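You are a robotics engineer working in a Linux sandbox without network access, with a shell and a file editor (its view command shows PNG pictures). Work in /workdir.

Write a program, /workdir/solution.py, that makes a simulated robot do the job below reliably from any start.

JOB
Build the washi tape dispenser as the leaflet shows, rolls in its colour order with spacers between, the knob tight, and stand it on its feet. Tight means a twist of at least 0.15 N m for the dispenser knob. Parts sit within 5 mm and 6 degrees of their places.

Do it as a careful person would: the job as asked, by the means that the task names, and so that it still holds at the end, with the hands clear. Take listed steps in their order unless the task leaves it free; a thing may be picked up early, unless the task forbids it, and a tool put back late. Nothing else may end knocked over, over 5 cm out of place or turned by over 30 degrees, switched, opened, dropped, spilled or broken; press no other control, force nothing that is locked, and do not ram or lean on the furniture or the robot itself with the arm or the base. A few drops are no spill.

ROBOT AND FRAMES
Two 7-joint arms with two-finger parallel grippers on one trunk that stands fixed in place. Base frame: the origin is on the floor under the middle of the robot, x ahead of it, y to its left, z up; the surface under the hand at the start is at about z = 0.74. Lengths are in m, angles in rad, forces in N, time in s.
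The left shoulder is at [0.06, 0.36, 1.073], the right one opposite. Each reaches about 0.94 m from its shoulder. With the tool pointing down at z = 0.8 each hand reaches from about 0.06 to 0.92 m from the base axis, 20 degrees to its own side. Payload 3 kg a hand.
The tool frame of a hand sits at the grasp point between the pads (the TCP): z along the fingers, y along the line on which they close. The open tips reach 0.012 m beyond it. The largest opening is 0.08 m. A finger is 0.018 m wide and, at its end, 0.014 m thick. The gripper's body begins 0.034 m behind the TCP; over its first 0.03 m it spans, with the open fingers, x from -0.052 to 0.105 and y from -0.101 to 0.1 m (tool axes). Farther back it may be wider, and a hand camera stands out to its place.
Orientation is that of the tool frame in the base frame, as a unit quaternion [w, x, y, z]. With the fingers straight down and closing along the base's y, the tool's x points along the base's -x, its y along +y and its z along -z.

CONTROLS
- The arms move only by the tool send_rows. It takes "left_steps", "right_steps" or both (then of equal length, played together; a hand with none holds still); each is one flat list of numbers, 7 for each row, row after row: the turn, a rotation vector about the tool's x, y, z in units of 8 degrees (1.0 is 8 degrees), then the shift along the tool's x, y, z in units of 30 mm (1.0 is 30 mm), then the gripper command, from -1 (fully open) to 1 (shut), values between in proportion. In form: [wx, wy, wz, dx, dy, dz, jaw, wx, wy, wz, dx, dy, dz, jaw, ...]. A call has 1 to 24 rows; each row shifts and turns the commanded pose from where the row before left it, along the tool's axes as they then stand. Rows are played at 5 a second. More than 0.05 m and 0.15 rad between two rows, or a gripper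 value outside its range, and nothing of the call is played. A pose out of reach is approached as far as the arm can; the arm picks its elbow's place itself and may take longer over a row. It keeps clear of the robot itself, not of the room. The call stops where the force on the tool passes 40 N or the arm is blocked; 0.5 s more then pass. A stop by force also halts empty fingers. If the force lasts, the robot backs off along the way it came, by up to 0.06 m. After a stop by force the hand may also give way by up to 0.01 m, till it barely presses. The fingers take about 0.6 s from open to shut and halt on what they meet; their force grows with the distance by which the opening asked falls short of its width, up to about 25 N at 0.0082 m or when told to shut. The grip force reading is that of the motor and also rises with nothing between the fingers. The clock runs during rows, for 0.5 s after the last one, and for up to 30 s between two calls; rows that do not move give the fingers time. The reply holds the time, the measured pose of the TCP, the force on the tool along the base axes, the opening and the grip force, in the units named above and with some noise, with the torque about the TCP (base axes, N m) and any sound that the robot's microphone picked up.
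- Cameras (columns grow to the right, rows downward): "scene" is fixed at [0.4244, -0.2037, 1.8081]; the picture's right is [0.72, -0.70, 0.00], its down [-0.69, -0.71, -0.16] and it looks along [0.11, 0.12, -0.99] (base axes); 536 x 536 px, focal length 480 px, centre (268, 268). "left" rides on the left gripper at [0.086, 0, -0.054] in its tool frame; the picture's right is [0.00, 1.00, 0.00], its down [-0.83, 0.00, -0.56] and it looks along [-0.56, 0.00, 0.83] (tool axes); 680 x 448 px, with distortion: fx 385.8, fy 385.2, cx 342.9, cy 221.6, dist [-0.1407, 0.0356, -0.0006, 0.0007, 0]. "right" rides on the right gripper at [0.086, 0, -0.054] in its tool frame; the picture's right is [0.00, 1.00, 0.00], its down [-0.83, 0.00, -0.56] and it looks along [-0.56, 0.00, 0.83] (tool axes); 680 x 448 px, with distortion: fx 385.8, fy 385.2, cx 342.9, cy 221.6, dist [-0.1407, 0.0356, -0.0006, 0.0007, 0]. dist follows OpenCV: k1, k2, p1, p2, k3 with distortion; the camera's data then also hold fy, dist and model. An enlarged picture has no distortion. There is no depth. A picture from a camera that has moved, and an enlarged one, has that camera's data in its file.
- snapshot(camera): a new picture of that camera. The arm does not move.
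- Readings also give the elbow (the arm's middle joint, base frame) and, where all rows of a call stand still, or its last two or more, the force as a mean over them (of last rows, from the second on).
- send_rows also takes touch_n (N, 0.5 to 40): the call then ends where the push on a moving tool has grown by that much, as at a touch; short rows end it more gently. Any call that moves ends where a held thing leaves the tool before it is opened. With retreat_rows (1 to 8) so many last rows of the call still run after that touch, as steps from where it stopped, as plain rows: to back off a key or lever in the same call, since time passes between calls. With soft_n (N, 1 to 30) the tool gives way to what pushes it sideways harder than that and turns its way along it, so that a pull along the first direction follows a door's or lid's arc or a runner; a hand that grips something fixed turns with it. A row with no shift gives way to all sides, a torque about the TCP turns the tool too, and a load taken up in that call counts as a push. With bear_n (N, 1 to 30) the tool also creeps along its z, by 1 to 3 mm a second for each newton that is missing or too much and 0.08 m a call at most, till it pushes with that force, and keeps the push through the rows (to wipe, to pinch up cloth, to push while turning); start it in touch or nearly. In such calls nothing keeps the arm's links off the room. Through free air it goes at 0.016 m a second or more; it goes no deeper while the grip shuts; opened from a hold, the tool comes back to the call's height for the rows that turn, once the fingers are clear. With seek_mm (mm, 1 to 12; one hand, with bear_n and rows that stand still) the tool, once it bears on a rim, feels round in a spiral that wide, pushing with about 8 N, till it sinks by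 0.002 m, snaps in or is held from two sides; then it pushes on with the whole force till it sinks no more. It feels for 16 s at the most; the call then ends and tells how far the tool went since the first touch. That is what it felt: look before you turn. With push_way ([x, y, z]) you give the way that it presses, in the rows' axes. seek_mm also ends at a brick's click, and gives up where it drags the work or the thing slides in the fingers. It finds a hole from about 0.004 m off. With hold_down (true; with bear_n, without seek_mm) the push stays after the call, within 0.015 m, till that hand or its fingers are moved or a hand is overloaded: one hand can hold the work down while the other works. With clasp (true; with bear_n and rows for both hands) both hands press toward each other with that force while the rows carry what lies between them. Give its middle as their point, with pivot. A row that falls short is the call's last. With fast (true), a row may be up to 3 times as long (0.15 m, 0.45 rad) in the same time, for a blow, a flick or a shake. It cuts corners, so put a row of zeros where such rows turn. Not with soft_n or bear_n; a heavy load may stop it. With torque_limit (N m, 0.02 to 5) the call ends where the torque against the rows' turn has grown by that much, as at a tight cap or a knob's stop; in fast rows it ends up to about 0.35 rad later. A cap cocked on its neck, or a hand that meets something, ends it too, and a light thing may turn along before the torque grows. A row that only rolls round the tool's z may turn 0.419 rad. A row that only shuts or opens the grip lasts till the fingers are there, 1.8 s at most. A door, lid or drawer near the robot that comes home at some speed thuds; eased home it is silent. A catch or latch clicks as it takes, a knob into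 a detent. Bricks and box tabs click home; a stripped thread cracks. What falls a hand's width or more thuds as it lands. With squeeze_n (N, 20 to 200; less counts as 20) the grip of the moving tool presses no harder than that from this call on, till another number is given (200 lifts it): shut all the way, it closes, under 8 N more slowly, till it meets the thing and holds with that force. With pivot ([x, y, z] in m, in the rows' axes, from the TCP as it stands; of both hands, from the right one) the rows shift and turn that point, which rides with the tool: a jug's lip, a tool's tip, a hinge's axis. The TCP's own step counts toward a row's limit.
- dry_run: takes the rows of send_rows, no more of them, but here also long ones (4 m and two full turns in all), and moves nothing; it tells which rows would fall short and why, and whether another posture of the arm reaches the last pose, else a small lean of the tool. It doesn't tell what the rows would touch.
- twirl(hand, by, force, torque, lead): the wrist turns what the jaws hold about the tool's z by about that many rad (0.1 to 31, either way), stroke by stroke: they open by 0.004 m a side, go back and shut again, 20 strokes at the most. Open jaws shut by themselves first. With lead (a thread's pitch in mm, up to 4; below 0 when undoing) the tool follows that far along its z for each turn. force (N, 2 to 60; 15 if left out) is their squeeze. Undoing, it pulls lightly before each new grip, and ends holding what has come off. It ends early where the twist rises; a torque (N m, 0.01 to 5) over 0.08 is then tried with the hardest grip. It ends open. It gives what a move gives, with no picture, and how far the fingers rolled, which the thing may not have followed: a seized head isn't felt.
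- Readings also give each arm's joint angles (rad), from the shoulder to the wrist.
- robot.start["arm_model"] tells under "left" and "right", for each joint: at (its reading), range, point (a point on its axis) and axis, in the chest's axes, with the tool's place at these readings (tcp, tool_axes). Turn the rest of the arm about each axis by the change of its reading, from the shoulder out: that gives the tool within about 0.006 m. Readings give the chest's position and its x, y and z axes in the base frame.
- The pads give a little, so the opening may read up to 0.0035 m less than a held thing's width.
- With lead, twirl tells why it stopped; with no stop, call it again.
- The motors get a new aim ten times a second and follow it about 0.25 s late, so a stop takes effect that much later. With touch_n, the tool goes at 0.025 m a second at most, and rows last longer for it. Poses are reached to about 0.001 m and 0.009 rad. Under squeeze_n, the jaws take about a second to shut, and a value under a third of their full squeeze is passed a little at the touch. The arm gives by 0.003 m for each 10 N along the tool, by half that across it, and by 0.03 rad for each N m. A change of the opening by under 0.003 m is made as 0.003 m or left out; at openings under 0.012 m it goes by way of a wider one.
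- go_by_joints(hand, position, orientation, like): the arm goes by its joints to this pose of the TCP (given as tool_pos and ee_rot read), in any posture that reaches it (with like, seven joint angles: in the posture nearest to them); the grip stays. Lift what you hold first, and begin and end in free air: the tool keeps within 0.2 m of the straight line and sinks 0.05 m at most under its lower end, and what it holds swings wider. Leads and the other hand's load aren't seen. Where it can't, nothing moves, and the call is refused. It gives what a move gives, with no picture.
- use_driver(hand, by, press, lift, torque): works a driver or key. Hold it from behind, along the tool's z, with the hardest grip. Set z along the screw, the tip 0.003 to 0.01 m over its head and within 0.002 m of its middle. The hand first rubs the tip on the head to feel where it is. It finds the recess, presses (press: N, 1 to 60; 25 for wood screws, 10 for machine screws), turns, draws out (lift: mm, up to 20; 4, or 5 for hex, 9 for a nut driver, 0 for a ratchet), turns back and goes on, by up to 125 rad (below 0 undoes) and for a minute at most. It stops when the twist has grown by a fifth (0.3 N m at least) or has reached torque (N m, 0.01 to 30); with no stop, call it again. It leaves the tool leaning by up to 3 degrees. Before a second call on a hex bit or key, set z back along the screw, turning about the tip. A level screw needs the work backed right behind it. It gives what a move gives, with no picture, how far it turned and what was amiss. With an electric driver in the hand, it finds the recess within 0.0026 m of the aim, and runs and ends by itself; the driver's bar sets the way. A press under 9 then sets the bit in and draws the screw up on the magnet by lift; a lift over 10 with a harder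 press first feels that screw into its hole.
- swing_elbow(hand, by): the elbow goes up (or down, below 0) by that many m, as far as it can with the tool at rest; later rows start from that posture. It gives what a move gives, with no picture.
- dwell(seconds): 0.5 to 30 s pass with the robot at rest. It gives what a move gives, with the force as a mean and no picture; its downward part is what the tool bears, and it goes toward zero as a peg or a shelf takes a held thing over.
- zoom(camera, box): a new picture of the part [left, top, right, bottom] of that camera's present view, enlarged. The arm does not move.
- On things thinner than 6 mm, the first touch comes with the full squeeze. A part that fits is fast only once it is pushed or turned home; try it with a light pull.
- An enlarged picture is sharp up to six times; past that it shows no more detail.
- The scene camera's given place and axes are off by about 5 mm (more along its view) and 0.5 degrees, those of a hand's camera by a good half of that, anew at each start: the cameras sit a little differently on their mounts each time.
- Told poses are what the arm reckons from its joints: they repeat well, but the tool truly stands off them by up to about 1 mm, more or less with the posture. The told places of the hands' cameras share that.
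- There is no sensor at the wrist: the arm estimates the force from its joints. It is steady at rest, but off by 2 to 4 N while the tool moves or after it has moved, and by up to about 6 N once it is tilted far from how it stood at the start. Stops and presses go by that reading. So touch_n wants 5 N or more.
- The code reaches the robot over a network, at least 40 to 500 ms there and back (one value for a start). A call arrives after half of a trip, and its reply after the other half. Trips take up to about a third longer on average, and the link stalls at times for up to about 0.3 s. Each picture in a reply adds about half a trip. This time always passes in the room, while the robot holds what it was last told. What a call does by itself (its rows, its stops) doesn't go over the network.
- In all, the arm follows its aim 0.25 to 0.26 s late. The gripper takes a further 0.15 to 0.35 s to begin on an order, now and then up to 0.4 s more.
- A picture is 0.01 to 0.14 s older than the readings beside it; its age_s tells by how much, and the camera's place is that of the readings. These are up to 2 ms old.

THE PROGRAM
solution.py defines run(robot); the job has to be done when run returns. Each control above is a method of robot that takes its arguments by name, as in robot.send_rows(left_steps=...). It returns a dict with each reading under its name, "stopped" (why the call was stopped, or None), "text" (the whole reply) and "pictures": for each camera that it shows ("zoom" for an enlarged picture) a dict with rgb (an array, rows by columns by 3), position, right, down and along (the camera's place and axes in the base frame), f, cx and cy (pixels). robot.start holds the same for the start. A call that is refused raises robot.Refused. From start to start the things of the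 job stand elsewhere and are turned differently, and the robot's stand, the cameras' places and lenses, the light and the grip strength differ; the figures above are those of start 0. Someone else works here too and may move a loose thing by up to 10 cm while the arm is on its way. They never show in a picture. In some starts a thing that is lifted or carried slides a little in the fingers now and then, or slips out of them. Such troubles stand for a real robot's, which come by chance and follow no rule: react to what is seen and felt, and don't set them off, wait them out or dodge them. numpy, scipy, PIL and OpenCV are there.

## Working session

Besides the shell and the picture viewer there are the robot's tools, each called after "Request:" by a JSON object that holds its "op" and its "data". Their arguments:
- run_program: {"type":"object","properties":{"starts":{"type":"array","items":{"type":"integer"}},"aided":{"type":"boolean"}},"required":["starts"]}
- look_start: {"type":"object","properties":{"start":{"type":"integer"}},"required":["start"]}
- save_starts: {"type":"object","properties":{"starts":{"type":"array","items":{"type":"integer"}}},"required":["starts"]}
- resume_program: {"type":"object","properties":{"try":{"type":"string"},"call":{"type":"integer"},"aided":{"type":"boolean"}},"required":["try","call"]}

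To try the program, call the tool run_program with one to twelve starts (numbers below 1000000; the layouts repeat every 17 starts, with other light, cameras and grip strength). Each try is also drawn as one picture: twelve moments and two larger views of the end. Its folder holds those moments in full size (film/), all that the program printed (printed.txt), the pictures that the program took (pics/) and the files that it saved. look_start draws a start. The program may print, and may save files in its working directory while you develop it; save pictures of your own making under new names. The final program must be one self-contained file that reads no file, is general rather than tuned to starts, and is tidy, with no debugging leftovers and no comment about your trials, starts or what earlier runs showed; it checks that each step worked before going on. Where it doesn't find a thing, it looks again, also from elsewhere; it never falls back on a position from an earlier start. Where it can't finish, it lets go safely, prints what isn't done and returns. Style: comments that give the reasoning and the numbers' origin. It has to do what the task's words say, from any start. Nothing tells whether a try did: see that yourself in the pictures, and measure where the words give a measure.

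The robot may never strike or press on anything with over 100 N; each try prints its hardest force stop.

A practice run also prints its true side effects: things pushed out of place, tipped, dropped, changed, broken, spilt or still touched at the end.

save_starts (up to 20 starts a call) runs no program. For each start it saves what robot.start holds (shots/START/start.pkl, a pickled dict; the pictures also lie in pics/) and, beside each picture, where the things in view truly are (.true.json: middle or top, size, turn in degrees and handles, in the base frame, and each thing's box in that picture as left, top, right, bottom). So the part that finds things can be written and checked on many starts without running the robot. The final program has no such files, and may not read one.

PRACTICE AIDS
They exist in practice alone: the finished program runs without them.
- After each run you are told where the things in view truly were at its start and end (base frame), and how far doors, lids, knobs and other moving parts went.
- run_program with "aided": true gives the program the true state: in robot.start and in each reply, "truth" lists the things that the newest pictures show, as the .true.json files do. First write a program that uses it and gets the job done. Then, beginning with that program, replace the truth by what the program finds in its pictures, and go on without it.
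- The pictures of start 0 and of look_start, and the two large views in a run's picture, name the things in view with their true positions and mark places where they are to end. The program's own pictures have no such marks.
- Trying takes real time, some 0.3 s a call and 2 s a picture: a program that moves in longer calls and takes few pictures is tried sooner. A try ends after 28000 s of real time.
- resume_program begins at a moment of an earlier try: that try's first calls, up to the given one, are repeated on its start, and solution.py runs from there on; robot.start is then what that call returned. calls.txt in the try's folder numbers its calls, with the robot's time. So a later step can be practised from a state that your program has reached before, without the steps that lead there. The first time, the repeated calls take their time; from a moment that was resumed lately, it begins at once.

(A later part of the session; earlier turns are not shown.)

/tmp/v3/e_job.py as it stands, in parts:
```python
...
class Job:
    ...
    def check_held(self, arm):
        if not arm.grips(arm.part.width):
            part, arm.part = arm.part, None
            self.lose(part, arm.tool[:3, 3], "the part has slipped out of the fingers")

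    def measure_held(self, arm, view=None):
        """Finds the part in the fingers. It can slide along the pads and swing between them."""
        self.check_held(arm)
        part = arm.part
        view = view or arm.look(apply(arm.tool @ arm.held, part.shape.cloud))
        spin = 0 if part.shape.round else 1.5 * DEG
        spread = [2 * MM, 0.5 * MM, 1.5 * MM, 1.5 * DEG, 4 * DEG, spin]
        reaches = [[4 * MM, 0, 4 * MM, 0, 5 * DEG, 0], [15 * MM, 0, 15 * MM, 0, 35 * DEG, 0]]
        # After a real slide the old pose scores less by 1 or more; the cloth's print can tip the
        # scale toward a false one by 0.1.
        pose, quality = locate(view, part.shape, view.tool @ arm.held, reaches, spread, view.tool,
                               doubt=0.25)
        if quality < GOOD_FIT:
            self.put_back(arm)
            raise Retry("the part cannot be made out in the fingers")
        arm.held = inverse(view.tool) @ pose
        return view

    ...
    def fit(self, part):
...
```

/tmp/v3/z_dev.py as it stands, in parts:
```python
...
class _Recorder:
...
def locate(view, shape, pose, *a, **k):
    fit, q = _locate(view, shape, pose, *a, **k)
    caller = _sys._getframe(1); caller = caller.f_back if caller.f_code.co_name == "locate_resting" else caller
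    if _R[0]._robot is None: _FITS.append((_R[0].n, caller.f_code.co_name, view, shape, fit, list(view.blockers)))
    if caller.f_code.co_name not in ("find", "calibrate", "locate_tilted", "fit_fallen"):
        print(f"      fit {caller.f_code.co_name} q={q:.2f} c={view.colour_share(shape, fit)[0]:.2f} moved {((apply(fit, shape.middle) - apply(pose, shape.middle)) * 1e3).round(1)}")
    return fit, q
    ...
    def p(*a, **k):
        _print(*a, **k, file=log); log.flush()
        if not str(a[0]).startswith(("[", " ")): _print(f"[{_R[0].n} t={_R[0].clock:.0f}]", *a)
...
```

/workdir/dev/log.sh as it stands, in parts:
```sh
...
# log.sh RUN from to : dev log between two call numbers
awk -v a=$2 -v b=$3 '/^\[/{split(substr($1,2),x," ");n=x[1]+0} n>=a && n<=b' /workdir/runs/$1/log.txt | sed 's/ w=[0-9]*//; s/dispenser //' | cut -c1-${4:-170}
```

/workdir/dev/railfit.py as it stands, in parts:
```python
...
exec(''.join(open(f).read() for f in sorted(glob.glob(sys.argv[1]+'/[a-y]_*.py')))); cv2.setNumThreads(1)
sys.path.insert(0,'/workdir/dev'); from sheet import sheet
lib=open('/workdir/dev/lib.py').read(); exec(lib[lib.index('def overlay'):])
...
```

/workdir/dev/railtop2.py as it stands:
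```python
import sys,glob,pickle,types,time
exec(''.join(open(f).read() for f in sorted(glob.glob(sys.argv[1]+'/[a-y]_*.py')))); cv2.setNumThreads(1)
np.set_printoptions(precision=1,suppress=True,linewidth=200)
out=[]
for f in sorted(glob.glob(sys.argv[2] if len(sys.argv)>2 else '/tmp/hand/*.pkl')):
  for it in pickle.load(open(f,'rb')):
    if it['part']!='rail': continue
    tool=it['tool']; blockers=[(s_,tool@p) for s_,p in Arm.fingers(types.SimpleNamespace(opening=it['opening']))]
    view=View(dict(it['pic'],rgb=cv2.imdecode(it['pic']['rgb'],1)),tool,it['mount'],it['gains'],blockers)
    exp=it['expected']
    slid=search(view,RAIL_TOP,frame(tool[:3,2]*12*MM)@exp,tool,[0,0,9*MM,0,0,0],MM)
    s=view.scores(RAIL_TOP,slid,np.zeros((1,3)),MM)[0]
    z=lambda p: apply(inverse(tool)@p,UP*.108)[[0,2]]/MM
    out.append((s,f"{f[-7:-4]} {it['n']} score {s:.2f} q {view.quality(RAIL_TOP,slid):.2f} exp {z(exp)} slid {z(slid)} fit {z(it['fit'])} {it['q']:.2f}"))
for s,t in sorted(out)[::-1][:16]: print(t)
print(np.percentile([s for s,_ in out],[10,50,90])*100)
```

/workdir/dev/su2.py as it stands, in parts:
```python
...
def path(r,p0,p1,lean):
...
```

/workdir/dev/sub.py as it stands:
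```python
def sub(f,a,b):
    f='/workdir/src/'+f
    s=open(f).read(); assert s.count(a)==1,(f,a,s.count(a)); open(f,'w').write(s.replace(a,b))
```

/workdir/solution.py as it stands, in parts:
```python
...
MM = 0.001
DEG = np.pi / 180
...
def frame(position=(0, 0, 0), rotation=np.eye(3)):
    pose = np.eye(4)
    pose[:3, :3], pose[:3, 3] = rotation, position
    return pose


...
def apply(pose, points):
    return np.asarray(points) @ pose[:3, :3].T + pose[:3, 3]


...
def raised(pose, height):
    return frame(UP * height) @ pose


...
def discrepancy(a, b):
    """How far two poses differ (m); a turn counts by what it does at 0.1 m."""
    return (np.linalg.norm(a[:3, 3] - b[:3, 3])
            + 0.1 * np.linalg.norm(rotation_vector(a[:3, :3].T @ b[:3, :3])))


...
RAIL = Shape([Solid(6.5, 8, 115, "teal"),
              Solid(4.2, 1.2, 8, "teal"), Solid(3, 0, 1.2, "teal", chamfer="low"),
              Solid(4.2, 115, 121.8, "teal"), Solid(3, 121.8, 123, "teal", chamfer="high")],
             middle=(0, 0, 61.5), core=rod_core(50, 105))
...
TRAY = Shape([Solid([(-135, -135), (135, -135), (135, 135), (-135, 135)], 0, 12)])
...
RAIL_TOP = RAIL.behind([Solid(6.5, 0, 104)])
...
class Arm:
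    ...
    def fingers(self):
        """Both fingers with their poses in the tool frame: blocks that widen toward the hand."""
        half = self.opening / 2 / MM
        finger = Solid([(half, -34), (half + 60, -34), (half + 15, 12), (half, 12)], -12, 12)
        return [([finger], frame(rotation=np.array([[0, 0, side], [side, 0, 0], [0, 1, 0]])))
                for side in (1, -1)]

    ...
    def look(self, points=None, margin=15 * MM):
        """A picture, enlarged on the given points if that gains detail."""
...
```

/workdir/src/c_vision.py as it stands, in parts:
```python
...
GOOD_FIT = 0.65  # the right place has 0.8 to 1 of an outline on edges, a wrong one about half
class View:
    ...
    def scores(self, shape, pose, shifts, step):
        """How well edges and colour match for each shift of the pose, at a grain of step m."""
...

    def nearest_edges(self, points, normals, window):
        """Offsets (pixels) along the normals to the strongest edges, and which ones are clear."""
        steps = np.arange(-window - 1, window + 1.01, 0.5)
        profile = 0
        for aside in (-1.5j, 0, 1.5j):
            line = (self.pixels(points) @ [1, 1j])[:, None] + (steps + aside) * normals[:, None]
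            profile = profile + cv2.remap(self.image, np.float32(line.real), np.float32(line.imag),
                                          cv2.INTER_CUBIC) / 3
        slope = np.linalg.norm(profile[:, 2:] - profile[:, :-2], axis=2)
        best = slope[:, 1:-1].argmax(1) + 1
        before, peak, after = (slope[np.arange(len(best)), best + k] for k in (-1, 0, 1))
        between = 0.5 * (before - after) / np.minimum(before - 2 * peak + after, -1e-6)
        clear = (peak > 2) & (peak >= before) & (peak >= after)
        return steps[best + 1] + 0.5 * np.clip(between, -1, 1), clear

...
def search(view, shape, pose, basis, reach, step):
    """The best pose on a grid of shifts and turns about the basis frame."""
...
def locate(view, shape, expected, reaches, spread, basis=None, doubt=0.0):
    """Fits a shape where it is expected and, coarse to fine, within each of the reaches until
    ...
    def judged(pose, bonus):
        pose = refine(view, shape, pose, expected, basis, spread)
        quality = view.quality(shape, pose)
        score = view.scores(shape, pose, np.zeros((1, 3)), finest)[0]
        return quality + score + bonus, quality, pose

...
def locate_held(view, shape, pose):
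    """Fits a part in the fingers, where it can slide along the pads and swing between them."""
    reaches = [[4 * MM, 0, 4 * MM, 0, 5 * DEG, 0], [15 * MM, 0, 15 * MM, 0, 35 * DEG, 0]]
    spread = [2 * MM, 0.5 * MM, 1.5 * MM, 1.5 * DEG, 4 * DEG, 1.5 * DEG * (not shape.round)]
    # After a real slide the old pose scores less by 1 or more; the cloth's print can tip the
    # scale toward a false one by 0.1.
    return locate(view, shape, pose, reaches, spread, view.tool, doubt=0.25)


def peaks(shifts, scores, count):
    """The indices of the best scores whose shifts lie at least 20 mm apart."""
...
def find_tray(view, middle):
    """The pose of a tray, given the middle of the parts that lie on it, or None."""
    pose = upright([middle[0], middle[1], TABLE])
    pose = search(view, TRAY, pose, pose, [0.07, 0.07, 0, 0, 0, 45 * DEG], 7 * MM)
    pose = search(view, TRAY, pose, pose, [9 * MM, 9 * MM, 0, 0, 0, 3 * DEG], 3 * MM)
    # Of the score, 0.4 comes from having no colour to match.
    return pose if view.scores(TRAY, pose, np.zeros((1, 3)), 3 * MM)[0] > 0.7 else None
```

```bash
cd /workdir; for s in 1 6 10 239; do echo "=== $s"; grep -v "calibrate\|fit " runs/038_start$s/log.txt | tail -22 | cut -c1-210; done
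```

```text
=== 1
[60 t=120 w=199] plan_grasp rail [663.3 424.3 748. ] yaw 0.0 tilt 0.0 left gap 0.0290 turn 0 (0, 0, 0) clear [ 69. 115.]
[62 t=122 w=203] spot None
[64 t=125 w=207] spot None
[66 t=128 w=212] spot None
[68 t=130 w=216] spot None
[70 t=134 w=220] spot None
[72 t=138 w=228] spot rail [430.5  74.1 746.5] yaw -84.8 tilt 90.0 true tape rail d=[ 7.7 -1.4 -4.5] yaw -82.0 tilt 95
[73 t=138 w=233] spot rail [423.1  73.6 746.5] yaw -84.9 tilt 90.0 true tape rail d=[ 0.3 -1.9 -4.5] yaw -82.0 tilt 95
[73 t=138 w=233] choose_site [0.6208 0.0906 0.74  ]
[75 t=145 w=238] see_axle True [591.4  95.4 740. ] yaw -1.4 tilt 0.0 true dispenser axle d=[ 0.9 -0.3  0. ] yaw -91.0 tilt 0
[78 t=152 w=245] close left True 0.0283 F 1.0
[83 t=159 w=255] see_axle True [621.3  89.8 740. ] yaw -0.2 tilt 0.0 true dispenser axle d=[ 0.8 -1.2  0. ] yaw -90.0 tilt 0
[84 t=162 w=259] plan_grasp rail [423.1  73.6 746.5] yaw -84.9 tilt 90.0 right gap 0.0290 turn 0 (0, 0, 0) clear [59.2092 35.7519]
[86 t=166 w=272] spot rail [569.8  84.5 746.5] yaw -85.8 tilt 90.0 true tape rail d=[-0.5  1.  -3.5] yaw -87.0 tilt 93
[86 t=166 w=272] choose_site [0.6408 0.0656 0.74  ]
[89 t=179 w=285] see_axle True [621.3  89.8 740. ] yaw -0.2 tilt 0.0 true dispenser axle d=[ 0.8 -1.2  0. ] yaw -90.0 tilt 0
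[92 t=186 w=291] close left True 0.0283 F 0.6
[97 t=192 w=301] see_axle True [640.3  66.4 740. ] yaw -1.7 tilt 0.0 true dispenser axle d=[ 0.7 -0.2  0. ] yaw -91.0 tilt 0
[97 t=192 w=301] plan_grasp rail [447.1  75.5 746.5] yaw -85.8 tilt 90.0 left gap 0.0290 turn 0 (0, 0, 0) clear [59.0044 35.6091]
[99 t=195 w=320] spot rail [573.8  69.  746.5] yaw 87.3 tilt 90.0 true tape rail d=[ 0.4 -0.2 -0.5] yaw -92.0 tilt 90
   ! 102 ['stopped in row 1 (left hand): the held thing left the tool; the commanded pose is now the measured one']
[103 t=218 w=340] close left False 0.0 F 0.2
=== 6
[72 t=136 w=233] correct err [-0.04  0.01 -0.01]
   ! 73 ["stopped in row 8 (left hand): the force on the tool changed by as much as was asked; the commanded pose now lies on the row's line, as far along as the tool got"]
[75 t=141 w=241] plan_grasp rail [682.1 197.5 748. ] yaw 0.0 tilt 0.0 left gap 0.0290 turn 0 (0, 0, 0) clear [ 69. 115.]
[77 t=143 w=247] spot rail [681.2 197.4 759.3] yaw -0.4 tilt 18.4 true tape rail d=[ 2.6 -0.6 -2.3] yaw -95.0 tilt 18
[77 t=143 w=247] plan_grasp rail [681.2 197.4 759.3] yaw -0.4 tilt 18.4 left gap 0.0290 turn 180 (0, 0, 1) clear [ 75.5547 116.9703]
[80 t=153 w=277] spot rail [676.3 198.3 760.6] yaw -0.4 tilt 18.6 true tape rail d=[-2.1  0.2 -1.1] yaw -95.0 tilt 18
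[83 t=174 w=293] close left True 0.012 F -0.7
[89 t=188 w=316] measure_held [ 5.  -0.1 11. ] axis [-0.7 -0.4] true tape rail d=[-0.1 -0.5 -0.2] yaw 79.0 tilt 1
[94 t=200 w=334] correct err [-0.21  0.39 -0.54]
   ! 95 ["stopped in row 9 (left hand): the force on the tool changed by as much as was asked; the commanded pose now lies on the row's line, as far along as the tool got"]
[97 t=205 w=344] plan_grasp rail [676.3 198.3 760.6] yaw -0.4 tilt 18.6 left gap 0.0290 turn 200 (0, 0, 1) clear [ 74.8608 108.7336]
[99 t=207 w=352] spot None
[101 t=217 w=368] spot rail [801.3 191.7 746.5] yaw 85.6 tilt 90.0 true tape rail d=[ -6.   -1.6 -17.5] yaw -69.0 tilt 110
[102 t=217 w=377] spot None
[104 t=226 w=382] spot None
[106 t=229 w=399] spot rail [695.  205.  793.9] yaw 166.1 tilt 114.3 true tape rail d=[4.7 0.3 4.6] yaw -69.0 tilt 110
[107 t=229 w=425] spot rail [694.6 204.9 794.2] yaw 166.2 tilt 114.4 true tape rail d=[4.2 0.3 4.8] yaw -69.0 tilt 110
[107 t=229 w=425] choose_site [ 0.6045 -0.1109  0.74  ]
[107 t=229 w=425] plan_grasp rail [694.6 204.9 794.2] yaw 166.2 tilt 114.4 left gap 0.0290 turn 0 (0, 0, 0) clear [ 4.774  27.7666]
[109 t=258 w=445] spot rail [803.3 191.4 743.5] yaw 11.2 tilt 70.3 true tape rail d=[-0.3 -0.3  0.2] yaw -69.0 tilt 110
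[112 t=268 w=454] close left True 0.0117 F -0.2
   ! 113 ['left hand out of reach, approached as far as the arm can: row 12 (row 12: the arm is stretched; short by 0.02 m and 0.07 rad)']
=== 10
wall 03:56:11
[30 t=57 w=95] choose_site [ 0.6835 -0.0013  0.74  ]
[30 t=57 w=95] survey site [ 0.6835 -0.0013  0.74  ] front 0.604 trays ['[753.1 253.7 740. ] yaw -3.6 tilt 0.0', '[ 733.8 -276.4  740. ] yaw 0.0 tilt 0.0'] missing []
[36 t=73 w=117] see_axle True [795.9  -1.  740. ] yaw 153.2 tilt 0.0 true dispenser axle d=[-0.   0.2 -0. ] yaw 63.0 tilt 0
[39 t=80 w=125] close right True 0.0282 F 0.6
[44 t=87 w=139] see_axle True [683.2  -0.7 740. ] yaw 152.9 tilt 0.0 true dispenser axle d=[0.2 0.4 0. ] yaw 63.0 tilt 0
[46 t=91 w=145] see_axle True [683.1  -1.  740. ] yaw 152.5 tilt 0.0 true dispenser axle d=[0.1 0.  0. ] yaw 63.0 tilt 0
[49 t=98 w=153] close right True 0.0286 F 1.7
[54 t=110 w=174] see_axle True [682.8   0.1 740. ] yaw -5.7 tilt 0.0 true dispenser axle d=[0.1 0.4 0. ] yaw -95.0 tilt 0
[55 t=114 w=177] plan_grasp rail [834.8 299.9 748. ] yaw 0.0 tilt 0.0 left gap 0.0290 turn 0 (0, 0, 0) clear [ 69. 115.]
[60 t=122 w=188] close left True 0.0121 F 0.2
   ! 61 ['heard: thud', 'stopped in row 17 (left hand): the held thing left the tool; the commanded pose is now the measured one']
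=== 239
[64 t=124 w=207] close left True 0.0122 F -0.4
[68 t=134 w=225] measure_held [0.1 0.1 8.7] axis [ 0.5 -0.2] true tape rail d=[ 0.6  0.6 -0.2] yaw -82.0 tilt 0
[73 t=144 w=238] correct err [0.31 0.2  0.78]
   ! 74 ["stopped in row 8 (left hand): the force on the tool changed by as much as was asked; the commanded pose now lies on the row's line, as far along as the tool got"]
[76 t=149 w=247] plan_grasp rail [662.1 424.6 748. ] yaw 0.0 tilt 0.0 left gap 0.0290 turn 0 (0, 0, 0) clear [ 69. 115.]
[78 t=151 w=253] spot rail [659.4 425.  759.5] yaw -0.2 tilt 19.3 true tape rail d=[ 0.7  0.8 -1.5] yaw -95.0 tilt 18
[78 t=151 w=253] plan_grasp rail [659.4 425.  759.5] yaw -0.2 tilt 19.3 left gap 0.0290 turn 200 (0, 0, 1) clear [ 74.6544 105.4399]
[81 t=161 w=278] spot rail [655.1 424.  751.7] yaw -0.2 tilt 18.2 true tape rail d=[-4.7 -0.4 -8.9] yaw -95.0 tilt 18
[84 t=177 w=291] close left True 0.0122 F 0.6
[90 t=192 w=318] measure_held [5.2 0.1 3.5] axis [ 0.3 -0.7] true tape rail d=[ 0.2  0.8 -0.2] yaw 68.0 tilt 1
[97 t=205 w=343] correct err [-0.13 -0.3   0.26]
   ! 98 ["stopped in row 7 (left hand): the force on the tool changed by as much as was asked; the commanded pose now lies on the row's line, as far along as the tool got"]
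[100 t=209 w=353] plan_grasp rail [655.1 424.  751.7] yaw -0.2 tilt 18.2 left gap 0.0290 turn 20 (0, 0, 1) clear [ 66.246  111.7872]
[103 t=217 w=370] spot rail [678.6 430.5 746.5] yaw 93.5 tilt 90.0 true tape rail d=[ 15.    4.3 -17.5] yaw -81.0 tilt 110
[103 t=217 w=370] choose_site [0.5891 0.0971 0.74  ]
[103 t=217 w=370] plan_grasp rail [678.6 430.5 746.5] yaw 93.5 tilt 90.0 left gap 0.0290 turn 180 (0, 0, 0) clear [11.742  14.1664]
[106 t=233 w=402] spot rail [658.6 424.1 779. ] yaw -153.8 tilt 106.6 true tape rail d=[-7.8  0.2 -2.6] yaw -81.0 tilt 110
[106 t=233 w=402] choose_site [0.5891 0.0971 0.74  ]
[106 t=233 w=403] plan_grasp rail [658.6 424.1 779. ] yaw -153.8 tilt 106.6 left gap 0.0290 turn 0 (0, 0.02, 0) clear [ 3.1495 26.1495]
[109 t=256 w=429] spot rail [667.5 425.5 785.5] yaw -157.0 tilt 110.0 true tape rail d=[0.  1.4 0.5] yaw -81.0 tilt 110
   ! 112 ['stopped in row 1 (left hand): the held thing left the tool; the commanded pose is now the measured one']
[113 t=266 w=443] close left False 0.0 F 0.6
```

```bash
cd /workdir; export OMP_NUM_THREADS=1; mkdir -p /tmp/slid; for s in 1 6 239 10; do cp runs/038_start$s/slid.pkl /tmp/slid/038_start$(printf %03d $s).pkl; done; python dev/railtop2.py src '/tmp/slid/*.pkl'; head -14 runs/038_start1/log.txt | cut -c1-200 | tail -9;  grep -n "close\|!" runs/038_start1/log.txt | head | cut -c1-200
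```

```text
239 66 score 1.21 q 0.71 exp [-0.1 -0.8] slid [-0.1  9.2] fit [-0.1  8.2] 1.00
239 88 score 1.21 q 0.80 exp [ 3.7 -0.2] slid [3.7 4.8] fit [ 3.7 12.8] 1.00
006 87 score 1.13 q 0.74 exp [ 4.2 -0.9] slid [ 4.2 11.1] fit [ 4.2 12.1] 1.00
006 89 score 1.13 q 0.61 exp [ 4.2 -0.9] slid [ 4.2 11.1] fit [ 4.2 12.1] 1.00
239 90 score 1.12 q 0.65 exp [ 3.7 -0.2] slid [3.7 4.8] fit [ 3.7 12.8] 1.00
239 68 score 1.11 q 0.62 exp [-0.1 -0.8] slid [-0.1  9.2] fit [-0.1  8.2] 1.00
239 50 score 1.10 q 0.56 exp [-0.3 -0.2] slid [-0.3  5.8] fit [-0.3  4.8] 1.00
006 54 score 1.09 q 0.75 exp [-0.1 -0.2] slid [-0.1  4.8] fit [-0.1  4.8] 1.00
239 52 score 1.02 q 0.49 exp [-0.3 -0.2] slid [-0.3  5.8] fit [-0.3  4.8] 1.00
006 52 score 1.02 q 0.78 exp [-0.1 -0.2] slid [-0.1  4.8] fit [-0.1  4.8] 1.00
006 66 score 0.99 q 0.67 exp [-0.6 -0.5] slid [-0.6  9.5] fit [-0.6  8.5] 1.00
006 68 score 0.97 q 0.72 exp [-0.6 -0.5] slid [-0.6  8.5] fit [-0.6  8.5] 1.00
001 52 score 0.92 q 0.79 exp [ 0.2 -0.9] slid [0.2 4.1] fit [0.2 4.1] 1.00
001 54 score 0.87 q 0.69 exp [ 0.2 -0.9] slid [0.2 4.1] fit [0.2 4.1] 1.00
[ 93.4 109.5 118.2]
      fit see_axle q=0.93 c=0.99 moved [-0.5  0.5 -0.4]
[37 t=70 w=123] see_axle True [544.4  96.4 740. ] yaw 139.8 tilt 0.0 true dispenser axle d=[-0.7 -0.1  0. ] yaw 51.0 tilt 0
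[40 t=77 w=130] close left True 0.0283 F 1.9
      fit see_axle q=0.96 c=1.00 moved [ 0.1  0.4 -0.7]
[45 t=88 w=150] see_axle True [591.4  95.4 740. ] yaw -1.4 tilt 0.0 true dispenser axle d=[ 0.8 -0.3 -0. ] yaw -91.0 tilt 0
[45 t=88 w=150] plan_grasp rail [661.7 423.  748. ] yaw 0.0 tilt 0.0 left gap 0.0290 turn 0 (0, 0, 0) clear [ 69. 115.]
      fit look_again q=0.92 c=0.88 moved [1.6 1.3 0. ]
[50 t=97 w=162] close left True 0.0123 F 0.3
      fit measure_held q=0.90 c=0.80 moved [ 0.8  0.4 -0.3]
8:[40 t=77 w=130] close left True 0.0283 F 1.9
13:[50 t=97 w=162] close left True 0.0123 F 0.3
16:   ! 55 ['stopped in row 4 (left hand): the held thing left the tool; the commanded pose is now the measured one']
30:[78 t=152 w=245] close left True 0.0283 F 1.0
38:[92 t=186 w=291] close left True 0.0283 F 0.6
43:   ! 102 ['stopped in row 1 (left hand): the held thing left the tool; the commanded pose is now the measured one']
44:[103 t=218 w=340] close left False 0.0 F 0.2cp: cannot stat 'runs/038_start10/slid.pkl': No such file or directory
```

```bash
cd /workdir; export OMP_NUM_THREADS=1; python - <<'E'
import sys; sys.path.insert(0,'/workdir/dev')
from sub import sub
sub('c_vision.py','''    """Fits a part in the fingers, where it can slide along the pads and swing between them."""
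''','''    """Fits a part in the fingers, where it can slide along the pads and swing between them."""
    if shape is RAIL:
        # The camera looks along the rail, so only its top tells a slide from a swing. The top comes
        # into the picture as the rail slides, and then scores about 1.1, the bare rod about 0.6.
        slid = frame(view.tool[:3, 2] * 12 * MM) @ pose
        slid = search(view, RAIL_TOP, slid, view.tool, [0, 0, 9 * MM, 0, 0, 0], MM)
        if view.score(RAIL_TOP, slid, MM) > 0.85:
            pose = slid
''')
sub('c_vision.py','''    def nearest_edges(self''','''    def score(self, shape, pose, step):
        return self.scores(shape, pose, np.zeros((1, 3)), step)[0]

    def nearest_edges(self''')
sub('c_vision.py','''        score = view.scores(shape, pose, np.zeros((1, 3)), finest)[0]
        return quality + score + bonus, quality, pose''','''        return quality + view.score(shape, pose, finest) + bonus, quality, pose''')
sub('c_vision.py','''view.scores(TRAY, pose, np.zeros((1, 3)), 3 * MM)[0] > 0.7''','''view.score(TRAY, pose, 3 * MM) > 0.7''')
sub('e_job.py','''        """Finds the part in the fingers. It can slide along the pads and swing between them."""
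        self.check_held(arm)
        part = arm.part
        view = view or arm.look(apply(arm.tool @ arm.held, part.shape.cloud))
        spin = 0 if part.shape.round else 1.5 * DEG
        spread = [2 * MM, 0.5 * MM, 1.5 * MM, 1.5 * DEG, 4 * DEG, spin]
        reaches = [[4 * MM, 0, 4 * MM, 0, 5 * DEG, 0], [15 * MM, 0, 15 * MM, 0, 35 * DEG, 0]]
        # After a real slide the old pose scores less by 1 or more; the cloth's print can tip the
        # scale toward a false one by 0.1.
        pose, quality = locate(view, part.shape, view.tool @ arm.held, reaches, spread, view.tool,
                               doubt=0.25)
        if quality < GOOD_FIT:
''','''        """Finds the part in the fingers. Returns the view in which it was measured."""
        self.check_held(arm)
        view = view or arm.look(apply(arm.tool @ arm.held, arm.part.shape.cloud))
        expected = view.tool @ arm.held
        pose, quality = locate_held(view, arm.part.shape, expected)
        # A busy background spoils some of the outline; a part that has not moved needs less proof.
        if quality < GOOD_FIT - 0.1 * (discrepancy(pose, expected) < 2 * MM):
''')
sub('z_dev.py','''caller.f_code.co_name == "locate_resting"''','''caller.f_code.co_name in ("locate_resting", "locate_held")''')
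E
awk 'length>100' src/[a-y]*.py
(python dev/hand.py src 0 0,0,0 rail > /tmp/h0.txt & python dev/hand.py src 1 0,0,0 rail > /tmp/h1.txt; wait); cat /tmp/h0.txt /tmp/h1.txt
cat > dev/slide_test.py <<'E'

# ---- dev experiment: the rail is held higher up than the program believes, and fitted again and again
_take = Job.take
_delta = [0]
def _slid_take(self, arm, part, grasp):
    delta = _delta[0] * MM * (part.shape is RAIL and not part.leans and not part.lies)
    _take(self, arm, part, raised(grasp, delta))
    print(" DELTA", delta / MM); arm.held = frame([0, 0, -delta]) @ arm.held
Job.take = _slid_take
_init = Job.__init__
def _again(self, part, delta):
    def step():
        _delta[0] = delta
        if part in self.fitted:
            self.fitted.remove(part); part.pose, part.lost_at = self.axle @ part.seat, None
        self.fit(part)
    return f"fit the rail at {delta}", step
def _new_init(self, robot):
    _init(self, robot)
    rail = [p for p in self.parts if p.shape is RAIL][0]
    self.todo = self.todo[:2] + [_again(self, rail, d) for d in (0, 7, 11, 15, 18)]
Job.__init__ = _new_init
E
./mk.sh; cat dev/slide_test.py >> solution.py
```

```text
72 fits {'rail': np.float64(0.15)}
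222 206 rail q 0.96 was 0.82 differs 27.5 from expected 24.6 [-0.5 -0.2 14.5]
72 fits {'rail': np.float64(0.15)}
2000 solution.py
```

Request:
{"op": "run_program", "data": {"starts": [3,6,12,239], "aided": true}}

```text
start 3: the program ran to its end; ended at 351 s after 210 calls; force stops 0; side effects: none; picture: runs/039_start3/film.png
truly, at the start (base frame, m): dispenser axle middle [0.724, 0.018, 0.808], turned -32.0 degrees; pink washi roll middle [0.698, 0.225, 0.751], turned -90.0 degrees; spacer disc middle [0.634, -0.233, 0.753], turned -94.0 degrees; orange washi roll middle [0.618, 0.305, 0.751], turned -90.0 degrees; spacer disc middle [0.629, -0.313, 0.753], turned -94.0 degrees; yellow washi roll middle [0.698, 0.145, 0.751], turned -90.0 degrees; spacer disc middle [0.624, -0.392, 0.753], turned -94.0 degrees; green washi roll middle [0.618, 0.145, 0.751], turned -90.0 degrees; spacer disc middle [0.714, -0.238, 0.753], turned -94.0 degrees; blue washi roll middle [0.698, 0.305, 0.751], turned -90.0 degrees; spacer disc middle [0.709, -0.318, 0.753], turned -94.0 degrees; purple washi roll middle [0.618, 0.225, 0.751], turned -90.0 degrees; tape rail middle [0.78, 0.275, 0.809], turned -90.0 degrees; dispenser side middle [0.791, -0.319, 0.756], turned 176.0 degrees; dispenser knob middle [0.78, 0.18, 0.753], turned -90.0 degrees; green spacer tray middle [0.711, -0.318, 0.746], turned -94.0 degrees
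truly, at the end (base frame, m): dispenser axle middle [0.639, -0.047, 0.808], turned -99.0 degrees; spacer disc middle [0.634, -0.233, 0.753], turned -94.0 degrees; orange washi roll middle [0.618, 0.305, 0.751], turned -90.0 degrees; spacer disc middle [0.629, -0.313, 0.753], turned -94.0 degrees; yellow washi roll middle [0.698, 0.145, 0.751], turned -90.0 degrees; spacer disc middle [0.624, -0.392, 0.753], turned -94.0 degrees; green washi roll middle [0.618, 0.145, 0.751], turned -90.0 degrees; spacer disc middle [0.714, -0.238, 0.753], turned -94.0 degrees; spacer disc middle [0.709, -0.318, 0.753], turned -94.0 degrees; purple washi roll middle [0.618, 0.225, 0.751], turned -90.0 degrees; tape rail middle [0.607, -0.047, 0.802], turned 10.0 degrees; dispenser side middle [0.791, -0.319, 0.756], turned 176.0 degrees; dispenser knob middle [0.78, 0.18, 0.753], turned -90.0 degrees; grey tape tray middle [0.7, 0.225, 0.757], turned -90.0 degrees; green spacer tray middle [0.711, -0.318, 0.746], turned -94.0 degrees
[0 t=0] wall 04:06:19
[109 t=155] Trying again to fit the rail at 15: the part has slipped out of the fingers.
[186 t=314] Trying again to fit the rail at 18: the fingers did not get hold of the part.
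[193 t=324] Trying again to fit the rail at 18: the fingers did not get hold of the part.
[200 t=334] Trying again to fit the rail at 18: the fingers did not get hold of the part.
[207 t=346] Stopped: the fingers did not get hold of the part. Not done: fit the rail at 18.
[210 t=350] end wall 04:16:02

start 6: the program ran to its end; ended at 246 s after 174 calls; force stops 0; side effects: none; picture: runs/039_start6/film.png
truly, at the start (base frame, m): dispenser axle middle [0.612, -0.158, 0.808], turned 50.0 degrees; pink washi roll middle [0.6, 0.15, 0.751], turned -91.0 degrees; spacer disc middle [0.524, -0.291, 0.753], turned -89.0 degrees; orange washi roll middle [0.522, 0.232, 0.751], turned -91.0 degrees; spacer disc middle [0.526, -0.371, 0.753], turned -89.0 degrees; yellow washi roll middle [0.598, 0.07, 0.751], turned -91.0 degrees; spacer disc middle [0.528, -0.451, 0.753], turned -89.0 degrees; green washi roll middle [0.518, 0.072, 0.751], turned -91.0 degrees; spacer disc middle [0.604, -0.289, 0.753], turned -89.0 degrees; blue washi roll middle [0.602, 0.23, 0.751], turned -91.0 degrees; spacer disc middle [0.606, -0.369, 0.753], turned -89.0 degrees; purple washi roll middle [0.52, 0.152, 0.751], turned -91.0 degrees; tape rail middle [0.683, 0.198, 0.809], turned -91.0 degrees; dispenser side middle [0.688, -0.363, 0.756], turned -179.0 degrees; dispenser knob middle [0.681, 0.103, 0.753], turned -91.0 degrees; grey tape tray middle [0.602, 0.15, 0.757], turned -91.0 degrees
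truly, at the end (base frame, m): dispenser axle middle [0.591, -0.108, 0.808], turned -106.0 degrees; pink washi roll middle [0.6, 0.15, 0.751], turned -91.0 degrees; spacer disc middle [0.524, -0.291, 0.753], turned -89.0 degrees; orange washi roll middle [0.522, 0.232, 0.751], turned -91.0 degrees; spacer disc middle [0.526, -0.371, 0.753], turned -89.0 degrees; yellow washi roll middle [0.598, 0.07, 0.751], turned -91.0 degrees; spacer disc middle [0.528, -0.451, 0.753], turned -89.0 degrees; green washi roll middle [0.518, 0.072, 0.751], turned -91.0 degrees; spacer disc middle [0.604, -0.289, 0.753], turned -89.0 degrees; blue washi roll middle [0.602, 0.23, 0.751], turned -91.0 degrees; spacer disc middle [0.606, -0.369, 0.753], turned -89.0 degrees; purple washi roll middle [0.52, 0.152, 0.751], turned -91.0 degrees; tape rail middle [0.559, -0.105, 0.802], turned 50.0 degrees; dispenser side middle [0.688, -0.363, 0.756], turned -179.0 degrees; dispenser knob middle [0.681, 0.103, 0.753], turned -91.0 degrees; grey tape tray middle [0.602, 0.15, 0.757], turned -91.0 degrees
[0 t=0] wall 04:06:19
[113 t=170] Trying again to fit the rail at 15: the fingers did not get hold of the part.
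[120 t=179] Trying again to fit the rail at 15: the fingers did not get hold of the part.
[150 t=215] Trying again to fit the rail at 18: the fingers did not get hold of the part.
[157 t=224] Trying again to fit the rail at 18: the fingers did not get hold of the part.
[164 t=232] Trying again to fit the rail at 18: the fingers did not get hold of the part.
[171 t=241] Stopped: the fingers did not get hold of the part. Not done: fit the rail at 18.
[174 t=246] end wall 04:12:45

start 12: the program ran to its end; ended at 227 s after 157 calls; force stops 0; side effects: none; picture: runs/039_start12/film.png
truly, at the start (base frame, m): dispenser axle middle [0.771, -0.148, 0.808], turned 169.0 degrees; pink washi roll middle [0.689, 0.171, 0.751], turned -93.0 degrees; spacer disc middle [0.618, -0.295, 0.753], turned -90.0 degrees; orange washi roll middle [0.614, 0.255, 0.751], turned -93.0 degrees; spacer disc middle [0.618, -0.375, 0.753], turned -90.0 degrees; yellow washi roll middle [0.685, 0.091, 0.751], turned -93.0 degrees; spacer disc middle [0.618, -0.455, 0.753], turned -90.0 degrees; green washi roll middle [0.605, 0.095, 0.751], turned -93.0 degrees; spacer disc middle [0.698, -0.295, 0.753], turned -90.0 degrees; blue washi roll middle [0.693, 0.251, 0.751], turned -93.0 degrees; spacer disc middle [0.698, -0.375, 0.753], turned -90.0 degrees; purple washi roll middle [0.609, 0.175, 0.751], turned -93.0 degrees; tape rail middle [0.774, 0.217, 0.809], turned -93.0 degrees; dispenser side middle [0.78, -0.37, 0.756], turned 180.0 degrees; dispenser knob middle [0.769, 0.122, 0.753], turned -93.0 degrees; green spacer tray middle [0.7, -0.375, 0.746], turned -90.0 degrees
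truly, at the end (base frame, m): dispenser axle middle [0.622, -0.073, 0.808], turned -102.0 degrees; pink washi roll middle [0.689, 0.171, 0.751], turned -93.0 degrees; spacer disc middle [0.618, -0.295, 0.753], turned -90.0 degrees; orange washi roll middle [0.614, 0.255, 0.751], turned -93.0 degrees; spacer disc middle [0.618, -0.375, 0.753], turned -90.0 degrees; yellow washi roll middle [0.685, 0.091, 0.751], turned -93.0 degrees; spacer disc middle [0.618, -0.455, 0.753], turned -90.0 degrees; green washi roll middle [0.605, 0.095, 0.751], turned -93.0 degrees; spacer disc middle [0.698, -0.295, 0.753], turned -90.0 degrees; blue washi roll middle [0.693, 0.251, 0.751], turned -93.0 degrees; spacer disc middle [0.698, -0.375, 0.753], turned -90.0 degrees; purple washi roll middle [0.609, 0.175, 0.751], turned -93.0 degrees; tape rail middle [0.59, -0.072, 0.802], turned -41.0 degrees; dispenser side middle [0.78, -0.37, 0.756], turned 180.0 degrees; dispenser knob middle [0.769, 0.122, 0.753], turned -93.0 degrees; green spacer tray middle [0.7, -0.375, 0.746], turned -90.0 degrees
[0 t=0] wall 04:06:18
[113 t=165] Trying again to fit the rail at 15: the fingers did not get hold of the part.
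[122 t=176] Trying again to fit the rail at 15: the part has slipped out of the fingers.
[132 t=193] Trying again to fit the rail at 18: the fingers did not get hold of the part.
[139 t=201] Trying again to fit the rail at 18: the fingers did not get hold of the part.
[147 t=214] Trying again to fit the rail at 18: the fingers did not get hold of the part.
[154 t=221] Stopped: the fingers did not get hold of the part. Not done: fit the rail at 18.
[157 t=226] end wall 04:12:19

start 239: the program ran to its end; ended at 226 s after 142 calls; force stops 0; side effects: none; picture: runs/039_start239/film.png
truly, at the start (base frame, m): dispenser axle middle [0.556, 0.09, 0.808], turned 51.0 degrees; pink washi roll middle [0.586, 0.367, 0.751], turned -85.0 degrees; spacer disc middle [0.529, -0.088, 0.753], turned -96.0 degrees; orange washi roll middle [0.499, 0.44, 0.751], turned -85.0 degrees; spacer disc middle [0.521, -0.167, 0.753], turned -96.0 degrees; yellow washi roll middle [0.593, 0.288, 0.751], turned -85.0 degrees; spacer disc middle [0.513, -0.247, 0.753], turned -96.0 degrees; green washi roll middle [0.514, 0.28, 0.751], turned -85.0 degrees; spacer disc middle [0.609, -0.096, 0.753], turned -96.0 degrees; blue washi roll middle [0.579, 0.447, 0.751], turned -85.0 degrees; spacer disc middle [0.601, -0.175, 0.753], turned -96.0 degrees; purple washi roll middle [0.506, 0.36, 0.751], turned -85.0 degrees; tape rail middle [0.663, 0.425, 0.809], turned -85.0 degrees; dispenser side middle [0.683, -0.179, 0.756], turned 174.0 degrees; dispenser knob middle [0.672, 0.33, 0.753], turned -85.0 degrees; grey tape tray middle [0.588, 0.368, 0.757], turned -85.0 degrees
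truly, at the end (base frame, m): dispenser axle middle [0.576, 0.095, 0.808], turned -91.0 degrees; pink washi roll middle [0.586, 0.367, 0.751], turned -85.0 degrees; spacer disc middle [0.529, -0.088, 0.753], turned -96.0 degrees; orange washi roll middle [0.499, 0.44, 0.751], turned -85.0 degrees; spacer disc middle [0.521, -0.167, 0.753], turned -96.0 degrees; yellow washi roll middle [0.593, 0.288, 0.751], turned -85.0 degrees; spacer disc middle [0.513, -0.247, 0.753], turned -96.0 degrees; green washi roll middle [0.514, 0.28, 0.751], turned -85.0 degrees; spacer disc middle [0.609, -0.096, 0.753], turned -96.0 degrees; blue washi roll middle [0.579, 0.447, 0.751], turned -85.0 degrees; spacer disc middle [0.601, -0.175, 0.753], turned -96.0 degrees; purple washi roll middle [0.506, 0.36, 0.751], turned -85.0 degrees; tape rail middle [0.544, 0.09, 0.802], turned 153.0 degrees; dispenser side middle [0.683, -0.179, 0.756], turned 174.0 degrees; dispenser knob middle [0.672, 0.33, 0.753], turned -85.0 degrees; grey tape tray middle [0.588, 0.368, 0.757], turned -85.0 degrees
[0 t=0] wall 04:06:17
[110 t=183] Trying again to fit the rail at 15: the part has slipped out of the fingers.
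[118 t=193] Trying again to fit the rail at 18: the fingers did not get hold of the part.
[125 t=202] Trying again to fit the rail at 18: the fingers did not get hold of the part.
[132 t=212] Trying again to fit the rail at 18: the fingers did not get hold of the part.
[139 t=220] Stopped: the fingers did not get hold of the part. Not done: fit the rail at 18.
[142 t=226] end wall 04:12:05
```

```bash
cd /workdir; for s in 3 6 12 239; do echo "=== $s"; grep "DELTA\|measure_held\| close \|lower\|is_seated\|Trying\|!" runs/039_start$s/log.txt | grep -v "as much as was" | cut -c1-150 | sed 's/true tape rail//; s/ w=[0-9]*//' | awk '/DELTA 7/{p=1} p' | head -44; done
```

```text
=== 3
 DELTA 7.0
      fit measure_held q=0.97 c=0.92 moved [-0.   0.5  0.7]
[70 t=109] measure_held [ 0.3  0.2 11.5] axis [-0.2 -0.2]  d=[0.8 0.5 0. ] yaw -45.0 tilt 0
      fit measure_held q=0.94 c=0.97 moved [-0.3 -0.   0.3]
[72 t=114] measure_held [ 0.7  0.2 11.2] axis [-0.  -0.2]  d=[0.7 0.  0.8] yaw -45.0 tilt 0
      fit measure_held q=0.97 c=0.95 moved [ 0.   0.  -0.1]
[75 t=116] measure_held [ 0.7  0.2 11.2] axis [-0.1 -0.2]  d=[0.9 0.7 0.3] yaw -45.0 tilt 0
[77 t=118] lower left 0.6 F 3.0
      fit is_seated q=0.98 c=0.89 moved [ 0.2 -0.5  0.2]
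[80 t=121] is_seated rail True ======
[85 t=127] close left True 0.0118 F 0.4
 DELTA 11.0
      fit measure_held q=0.95 c=0.90 moved [0.1 0.3 0.7]
[87 t=130] measure_held [ 0.2  0.2 14.5] axis [-0.1 -0.1]  d=[1.  0.5 0.3] yaw -7.0 tilt 0
      fit measure_held q=0.93 c=0.92 moved [-0.3  0.   0.3]
[89 t=136] measure_held [ 0.6  0.2 14.2] axis [ 0.  -0.2]  d=[0.9 0.  0.9] yaw -7.0 tilt 0
      fit measure_held q=0.95 c=0.87 moved [-0. -0. -0.]
[92 t=137] measure_held [ 0.5  0.2 14.3] axis [-0.  -0.2]  d=[1.  0.2 0.1] yaw -7.0 tilt 0
[99 t=143] lower left 0.0 F -0.1
      fit is_seated q=0.98 c=0.91 moved [-0.1  0.3  0.6]
[102 t=146] is_seated rail True ======
[107 t=152] close left True 0.0118 F 0.4
 DELTA 15.0
Trying again to fit the rail at 15: the part has slipped out of the fingers.
      fit is_seated q=0.00 c=0.26 moved [ -7.5  -4.1 -10.3]
      fit is_seated q=0.00 c=0.05 moved [-7.   0.8 16.4]
      fit is_seated q=0.00 c=0.08 moved [ 0.9 -2.7 -1.2]
[116 t=164] is_seated rail False ======
[125 t=208] close right True 0.0279 F -0.1
[137 t=229] close right True 0.0122 F 0.9
 DELTA 0.0
[144 t=246] close left True 0.0122 F 1.2
 DELTA 15.0
      fit measure_held q=0.95 c=1.00 moved [-0.9 -0.2  1.1]
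[150 t=257] measure_held [ 1.2  0.1 14. ] axis [-0.   0.2]  d=[1.  0.5 0.3] yaw 16.0 tilt 180
      fit measure_held q=0.88 c=1.00 moved [-0.3  0.   0.4]
[152 t=262] measure_held [ 1.8  0.2 13.6] axis [0.2 0.1]  d=[1.1 0.7 0.3] yaw 16.0 tilt 180
      fit measure_held q=0.95 c=0.93 moved [-0.1 -0.  -0. ]
[155 t=264] measure_held [ 1.8  0.1 13.6] axis [0.1 0.1]  d=[1.3 0.2 0.3] yaw 16.0 tilt 180
[163 t=271] lower left -0.3 F -1.1
      fit is_seated q=0.98 c=0.93 moved [-0.4  0.1 -0.2]
[166 t=274] is_seated rail True ======
[172 t=287] close right True 0.0281 F -0.2
[186 t=314] close right False 0.0071 F 0.0
=== 6
 DELTA 7.0
      fit measure_held q=0.95 c=0.95 moved [ 0.1 -0.2 -0.3]
[76 t=123] measure_held [-0.2 -0.2 11.8] axis [-0.3 -0. ]  d=[ 0.5 -0.8 -0.4] yaw -45.0 tilt 0
      fit measure_held q=0.95 c=0.92 moved [-0.3  0.1  0.3]
[78 t=129] measure_held [ 0.2 -0.2 11.6] axis [-0.2 -0.1]  d=[-0.5 -0.7 -0.6] yaw -45.0 tilt 0
      fit measure_held q=0.96 c=0.95 moved [-0.1  0.1  0. ]
[81 t=130] measure_held [ 0.2 -0.1 11.5] axis [-0.2 -0.1]  d=[-0.4 -0.6 -0.5] yaw -45.0 tilt 0
[84 t=134] lower left 0.4 F -1.2
      fit is_seated q=0.98 c=0.93 moved [-0.2 -0.3  0.2]
[87 t=138] is_seated rail True ======
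[92 t=144] close left True 0.0115 F -0.5
 DELTA 11.0
      fit measure_held q=0.93 c=0.92 moved [ 0.6  0.  -0.1]
[94 t=147] measure_held [-0.8 -0.1 15.7] axis [-0.2 -0.2]  d=[-0.2 -0.8 -0.2] yaw -8.0 tilt 0
      fit measure_held q=0.97 c=0.92 moved [-0.4  0.   0.4]
[96 t=153] measure_held [-0.3 -0.  15.4] axis [-0.1 -0.2]  d=[-0.3 -0.6 -0.1] yaw -8.0 tilt 0
      fit measure_held q=0.98 c=0.85 moved [-0.2 -0.   0.1]
[99 t=154] measure_held [-0.1 -0.  15.3] axis [-0.1 -0.1]  d=[-0.7 -0.3 -0.6] yaw -8.0 tilt 0
[105 t=160] lower left -0.1 F -0.3
      fit is_seated q=0.98 c=0.93 moved [-0.6 -0.2 -0.1]
[108 t=163] is_seated rail True ======
[113 t=170] close left False 0.0073 F -0.5
Trying again to fit the rail at 15: the fingers did not get hold of the part.
[120 t=179] close left False 0.0073 F 1.9
Trying again to fit the rail at 15: the fingers did not get hold of the part.
[127 t=188] close left True 0.0118 F -1.3
 DELTA 15.0
      fit measure_held q=0.93 c=0.91 moved [ 1.1 -0.1  0. ]
[129 t=190] measure_held [-0.7 -0.2 18.1] axis [ 0.  -0.2]  d=[-0.2 -0.5 -0.7] yaw 50.0 tilt 0
      fit measure_held q=0.90 c=0.84 moved [-0.3  0.1  0.3]
[131 t=196] measure_held [-0.4 -0.1 17.7] axis [ 0.1 -0.3]  d=[ 0.  -0.1 -0.2] yaw 51.0 tilt 0
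      fit measure_held q=0.91 c=0.81 moved [-0.1  0.   0. ]
[134 t=197] measure_held [-0.2 -0.1 17.7] axis [ 0.1 -0.3]  d=[-0.9 -0.3 -0.5] yaw 51.0 tilt 1
[142 t=205] lower left -0.5 F 0.0
      fit is_seated q=0.98 c=0.93 moved [-0.4 -0.2 -0.1]
[145 t=208] is_seated rail True ======
[150 t=215] close left False 0.0072 F -0.8
Trying again to fit the rail at 18: the fingers did not get hold of the part.
[157 t=224] close left False 0.007 F 0.5
Trying again to fit the rail at 18: the fingers did not get hold of the part.
[164 t=232] close left False 0.007 F -0.1
Trying again to fit the rail at 18: the fingers did not get hold of the part.
[171 t=241] close left False 0.0069 F -0.7
=== 12
 DELTA 7.0
      fit measure_held q=0.85 c=0.97 moved [ 0.6  0.1 -0.8]
[75 t=120] measure_held [-1.1  0.1 11.8] axis [-0.  -0.1]  d=[ 0.3 -0.8 -1.2] yaw -47.0 tilt 0
      fit measure_held q=0.82 c=0.92 moved [-0.6  0.   0.7]
[77 t=126] measure_held [-0.2  0.  11.2] axis [ 0.3 -0.1]  d=[-0.3 -0.8 -0.2] yaw -47.0 tilt 0
      fit measure_held q=0.93 c=0.92 moved [-0.2  0.   0. ]
[80 t=127] measure_held [-0.2  0.1 11.2] axis [ 0.2 -0.1]  d=[-0.9 -0.4 -0. ] yaw -47.0 tilt 0
[86 t=133] lower left 0.7 F 0.9
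      fit is_seated q=0.98 c=0.91 moved [-0.1  0.1  0.1]
[89 t=135] is_seated rail True ======
[94 t=142] close left True 0.0119 F 0.3
 DELTA 11.0
      fit measure_held q=0.84 c=0.92 moved [ 0.7 -0.2  0. ]
[96 t=145] measure_held [-1.   0.  15.8] axis [-0.4  0.2]  d=[ 1.4 -0.2 -1.6] yaw -10.0 tilt 0
      fit measure_held q=0.90 c=0.92 moved [-0.8  0.   0.8]
[98 t=150] measure_held [ 0.   0.  14.9] axis [-0.1  0.1]  d=[ 0.3 -0.4 -0.4] yaw -9.0 tilt 0
      fit measure_held q=0.95 c=0.90 moved [-0.2  0.   0.1]
[101 t=152] measure_held [ 0.2 -0.  14.8] axis [-0.1  0.1]  d=[-0.3 -1.  -0.1] yaw -9.0 tilt 0
[105 t=156] lower left 0.1 F -0.5
      fit is_seated q=0.94 c=0.91 moved [-0.7  0.1  0.2]
[108 t=159] is_seated rail True ======
[113 t=165] close left False 0.0072 F 0.3
Trying again to fit the rail at 15: the fingers did not get hold of the part.
[120 t=173] close left True 0.0119 F 0.6
 DELTA 15.0
Trying again to fit the rail at 15: the part has slipped out of the fingers.
   ! 123 ['heard: thud']
      fit is_seated q=0.98 c=0.89 moved [-1.7  0.3  0.8]
[126 t=183] is_seated rail True ======
[132 t=193] close left False 0.007 F 0.3
Trying again to fit the rail at 18: the fingers did not get hold of the part.
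[139 t=201] close left False 0.0067 F 0.8
Trying again to fit the rail at 18: the fingers did not get hold of the part.
[147 t=214] close right False 0.0072 F 0.0
Trying again to fit the rail at 18: the fingers did not get hold of the part.
[154 t=221] close right False 0.0067 F 1.4
=== 239
 DELTA 7.0
      fit measure_held q=0.93 c=0.98 moved [-0.4  0.1  0.2]
[73 t=130] measure_held [ 0.3  0.  10.8] axis [-0.  -0.2]  d=[ 0.6 -0.8 -0.6] yaw -116.0 tilt 0
      fit measure_held q=0.91 c=1.00 moved [-0.5 -0.   0.4]
[75 t=136] measure_held [ 0.9  0.1 10.3] axis [ 0.1 -0.2]  d=[ 0.  -0.2  0.3] yaw -116.0 tilt 0
      fit measure_held q=0.94 c=1.00 moved [-0. -0. -0.]
[78 t=138] measure_held [ 0.9  0.1 10.3] axis [ 0.1 -0.2]  d=[-0.3 -0.6  0. ] yaw -116.0 tilt 0
[81 t=142] lower left 0.3 F -0.4
      fit is_seated q=0.98 c=0.98 moved [-0.  -0.4  0. ]
[84 t=146] is_seated rail True ======
[89 t=154] close right True 0.0118 F 0.1
 DELTA 11.0
      fit measure_held q=0.95 c=0.90 moved [0.7 0.3 0.4]
[91 t=157] measure_held [-0.4  0.  16.5] axis [ 0.1 -0.1]  d=[ 0.5 -0.6 -0.4] yaw -163.0 tilt 0
      fit measure_held q=0.91 c=0.95 moved [-0.6 -0.   0.6]
[93 t=163] measure_held [ 0.3  0.1 15.9] axis [ 0.4 -0.1]  d=[ 0.2 -0.2  0.2] yaw -164.0 tilt 0
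      fit measure_held q=0.93 c=0.93 moved [-0.1 -0.   0. ]
[96 t=164] measure_held [ 0.4  0.1 15.9] axis [ 0.4 -0.1]  d=[-0.1 -0.9  0.4] yaw -164.0 tilt 0
[100 t=170] lower left 0.2 F 0.0
      fit is_seated q=0.98 c=0.98 moved [-0.5  0.3  0.1]
[103 t=172] is_seated rail True ======
[108 t=180] close right True 0.0118 F -1.3
 DELTA 15.0
Trying again to fit the rail at 15: the part has slipped out of the fingers.
   ! 111 ['heard: thud']
      fit is_seated q=0.98 c=0.98 moved [-0.3 -0.  -0. ]
[113 t=186] is_seated rail True ======
[118 t=193] close right False 0.0068 F 0.1
Trying again to fit the rail at 18: the fingers did not get hold of the part.
[125 t=202] close right False 0.0068 F -0.3
Trying again to fit the rail at 18: the fingers did not get hold of the part.
[132 t=212] close right False 0.0068 F -0.2
Trying again to fit the rail at 18: the fingers did not get hold of the part.
[139 t=220] close right False 0.0072 F -0.1
```

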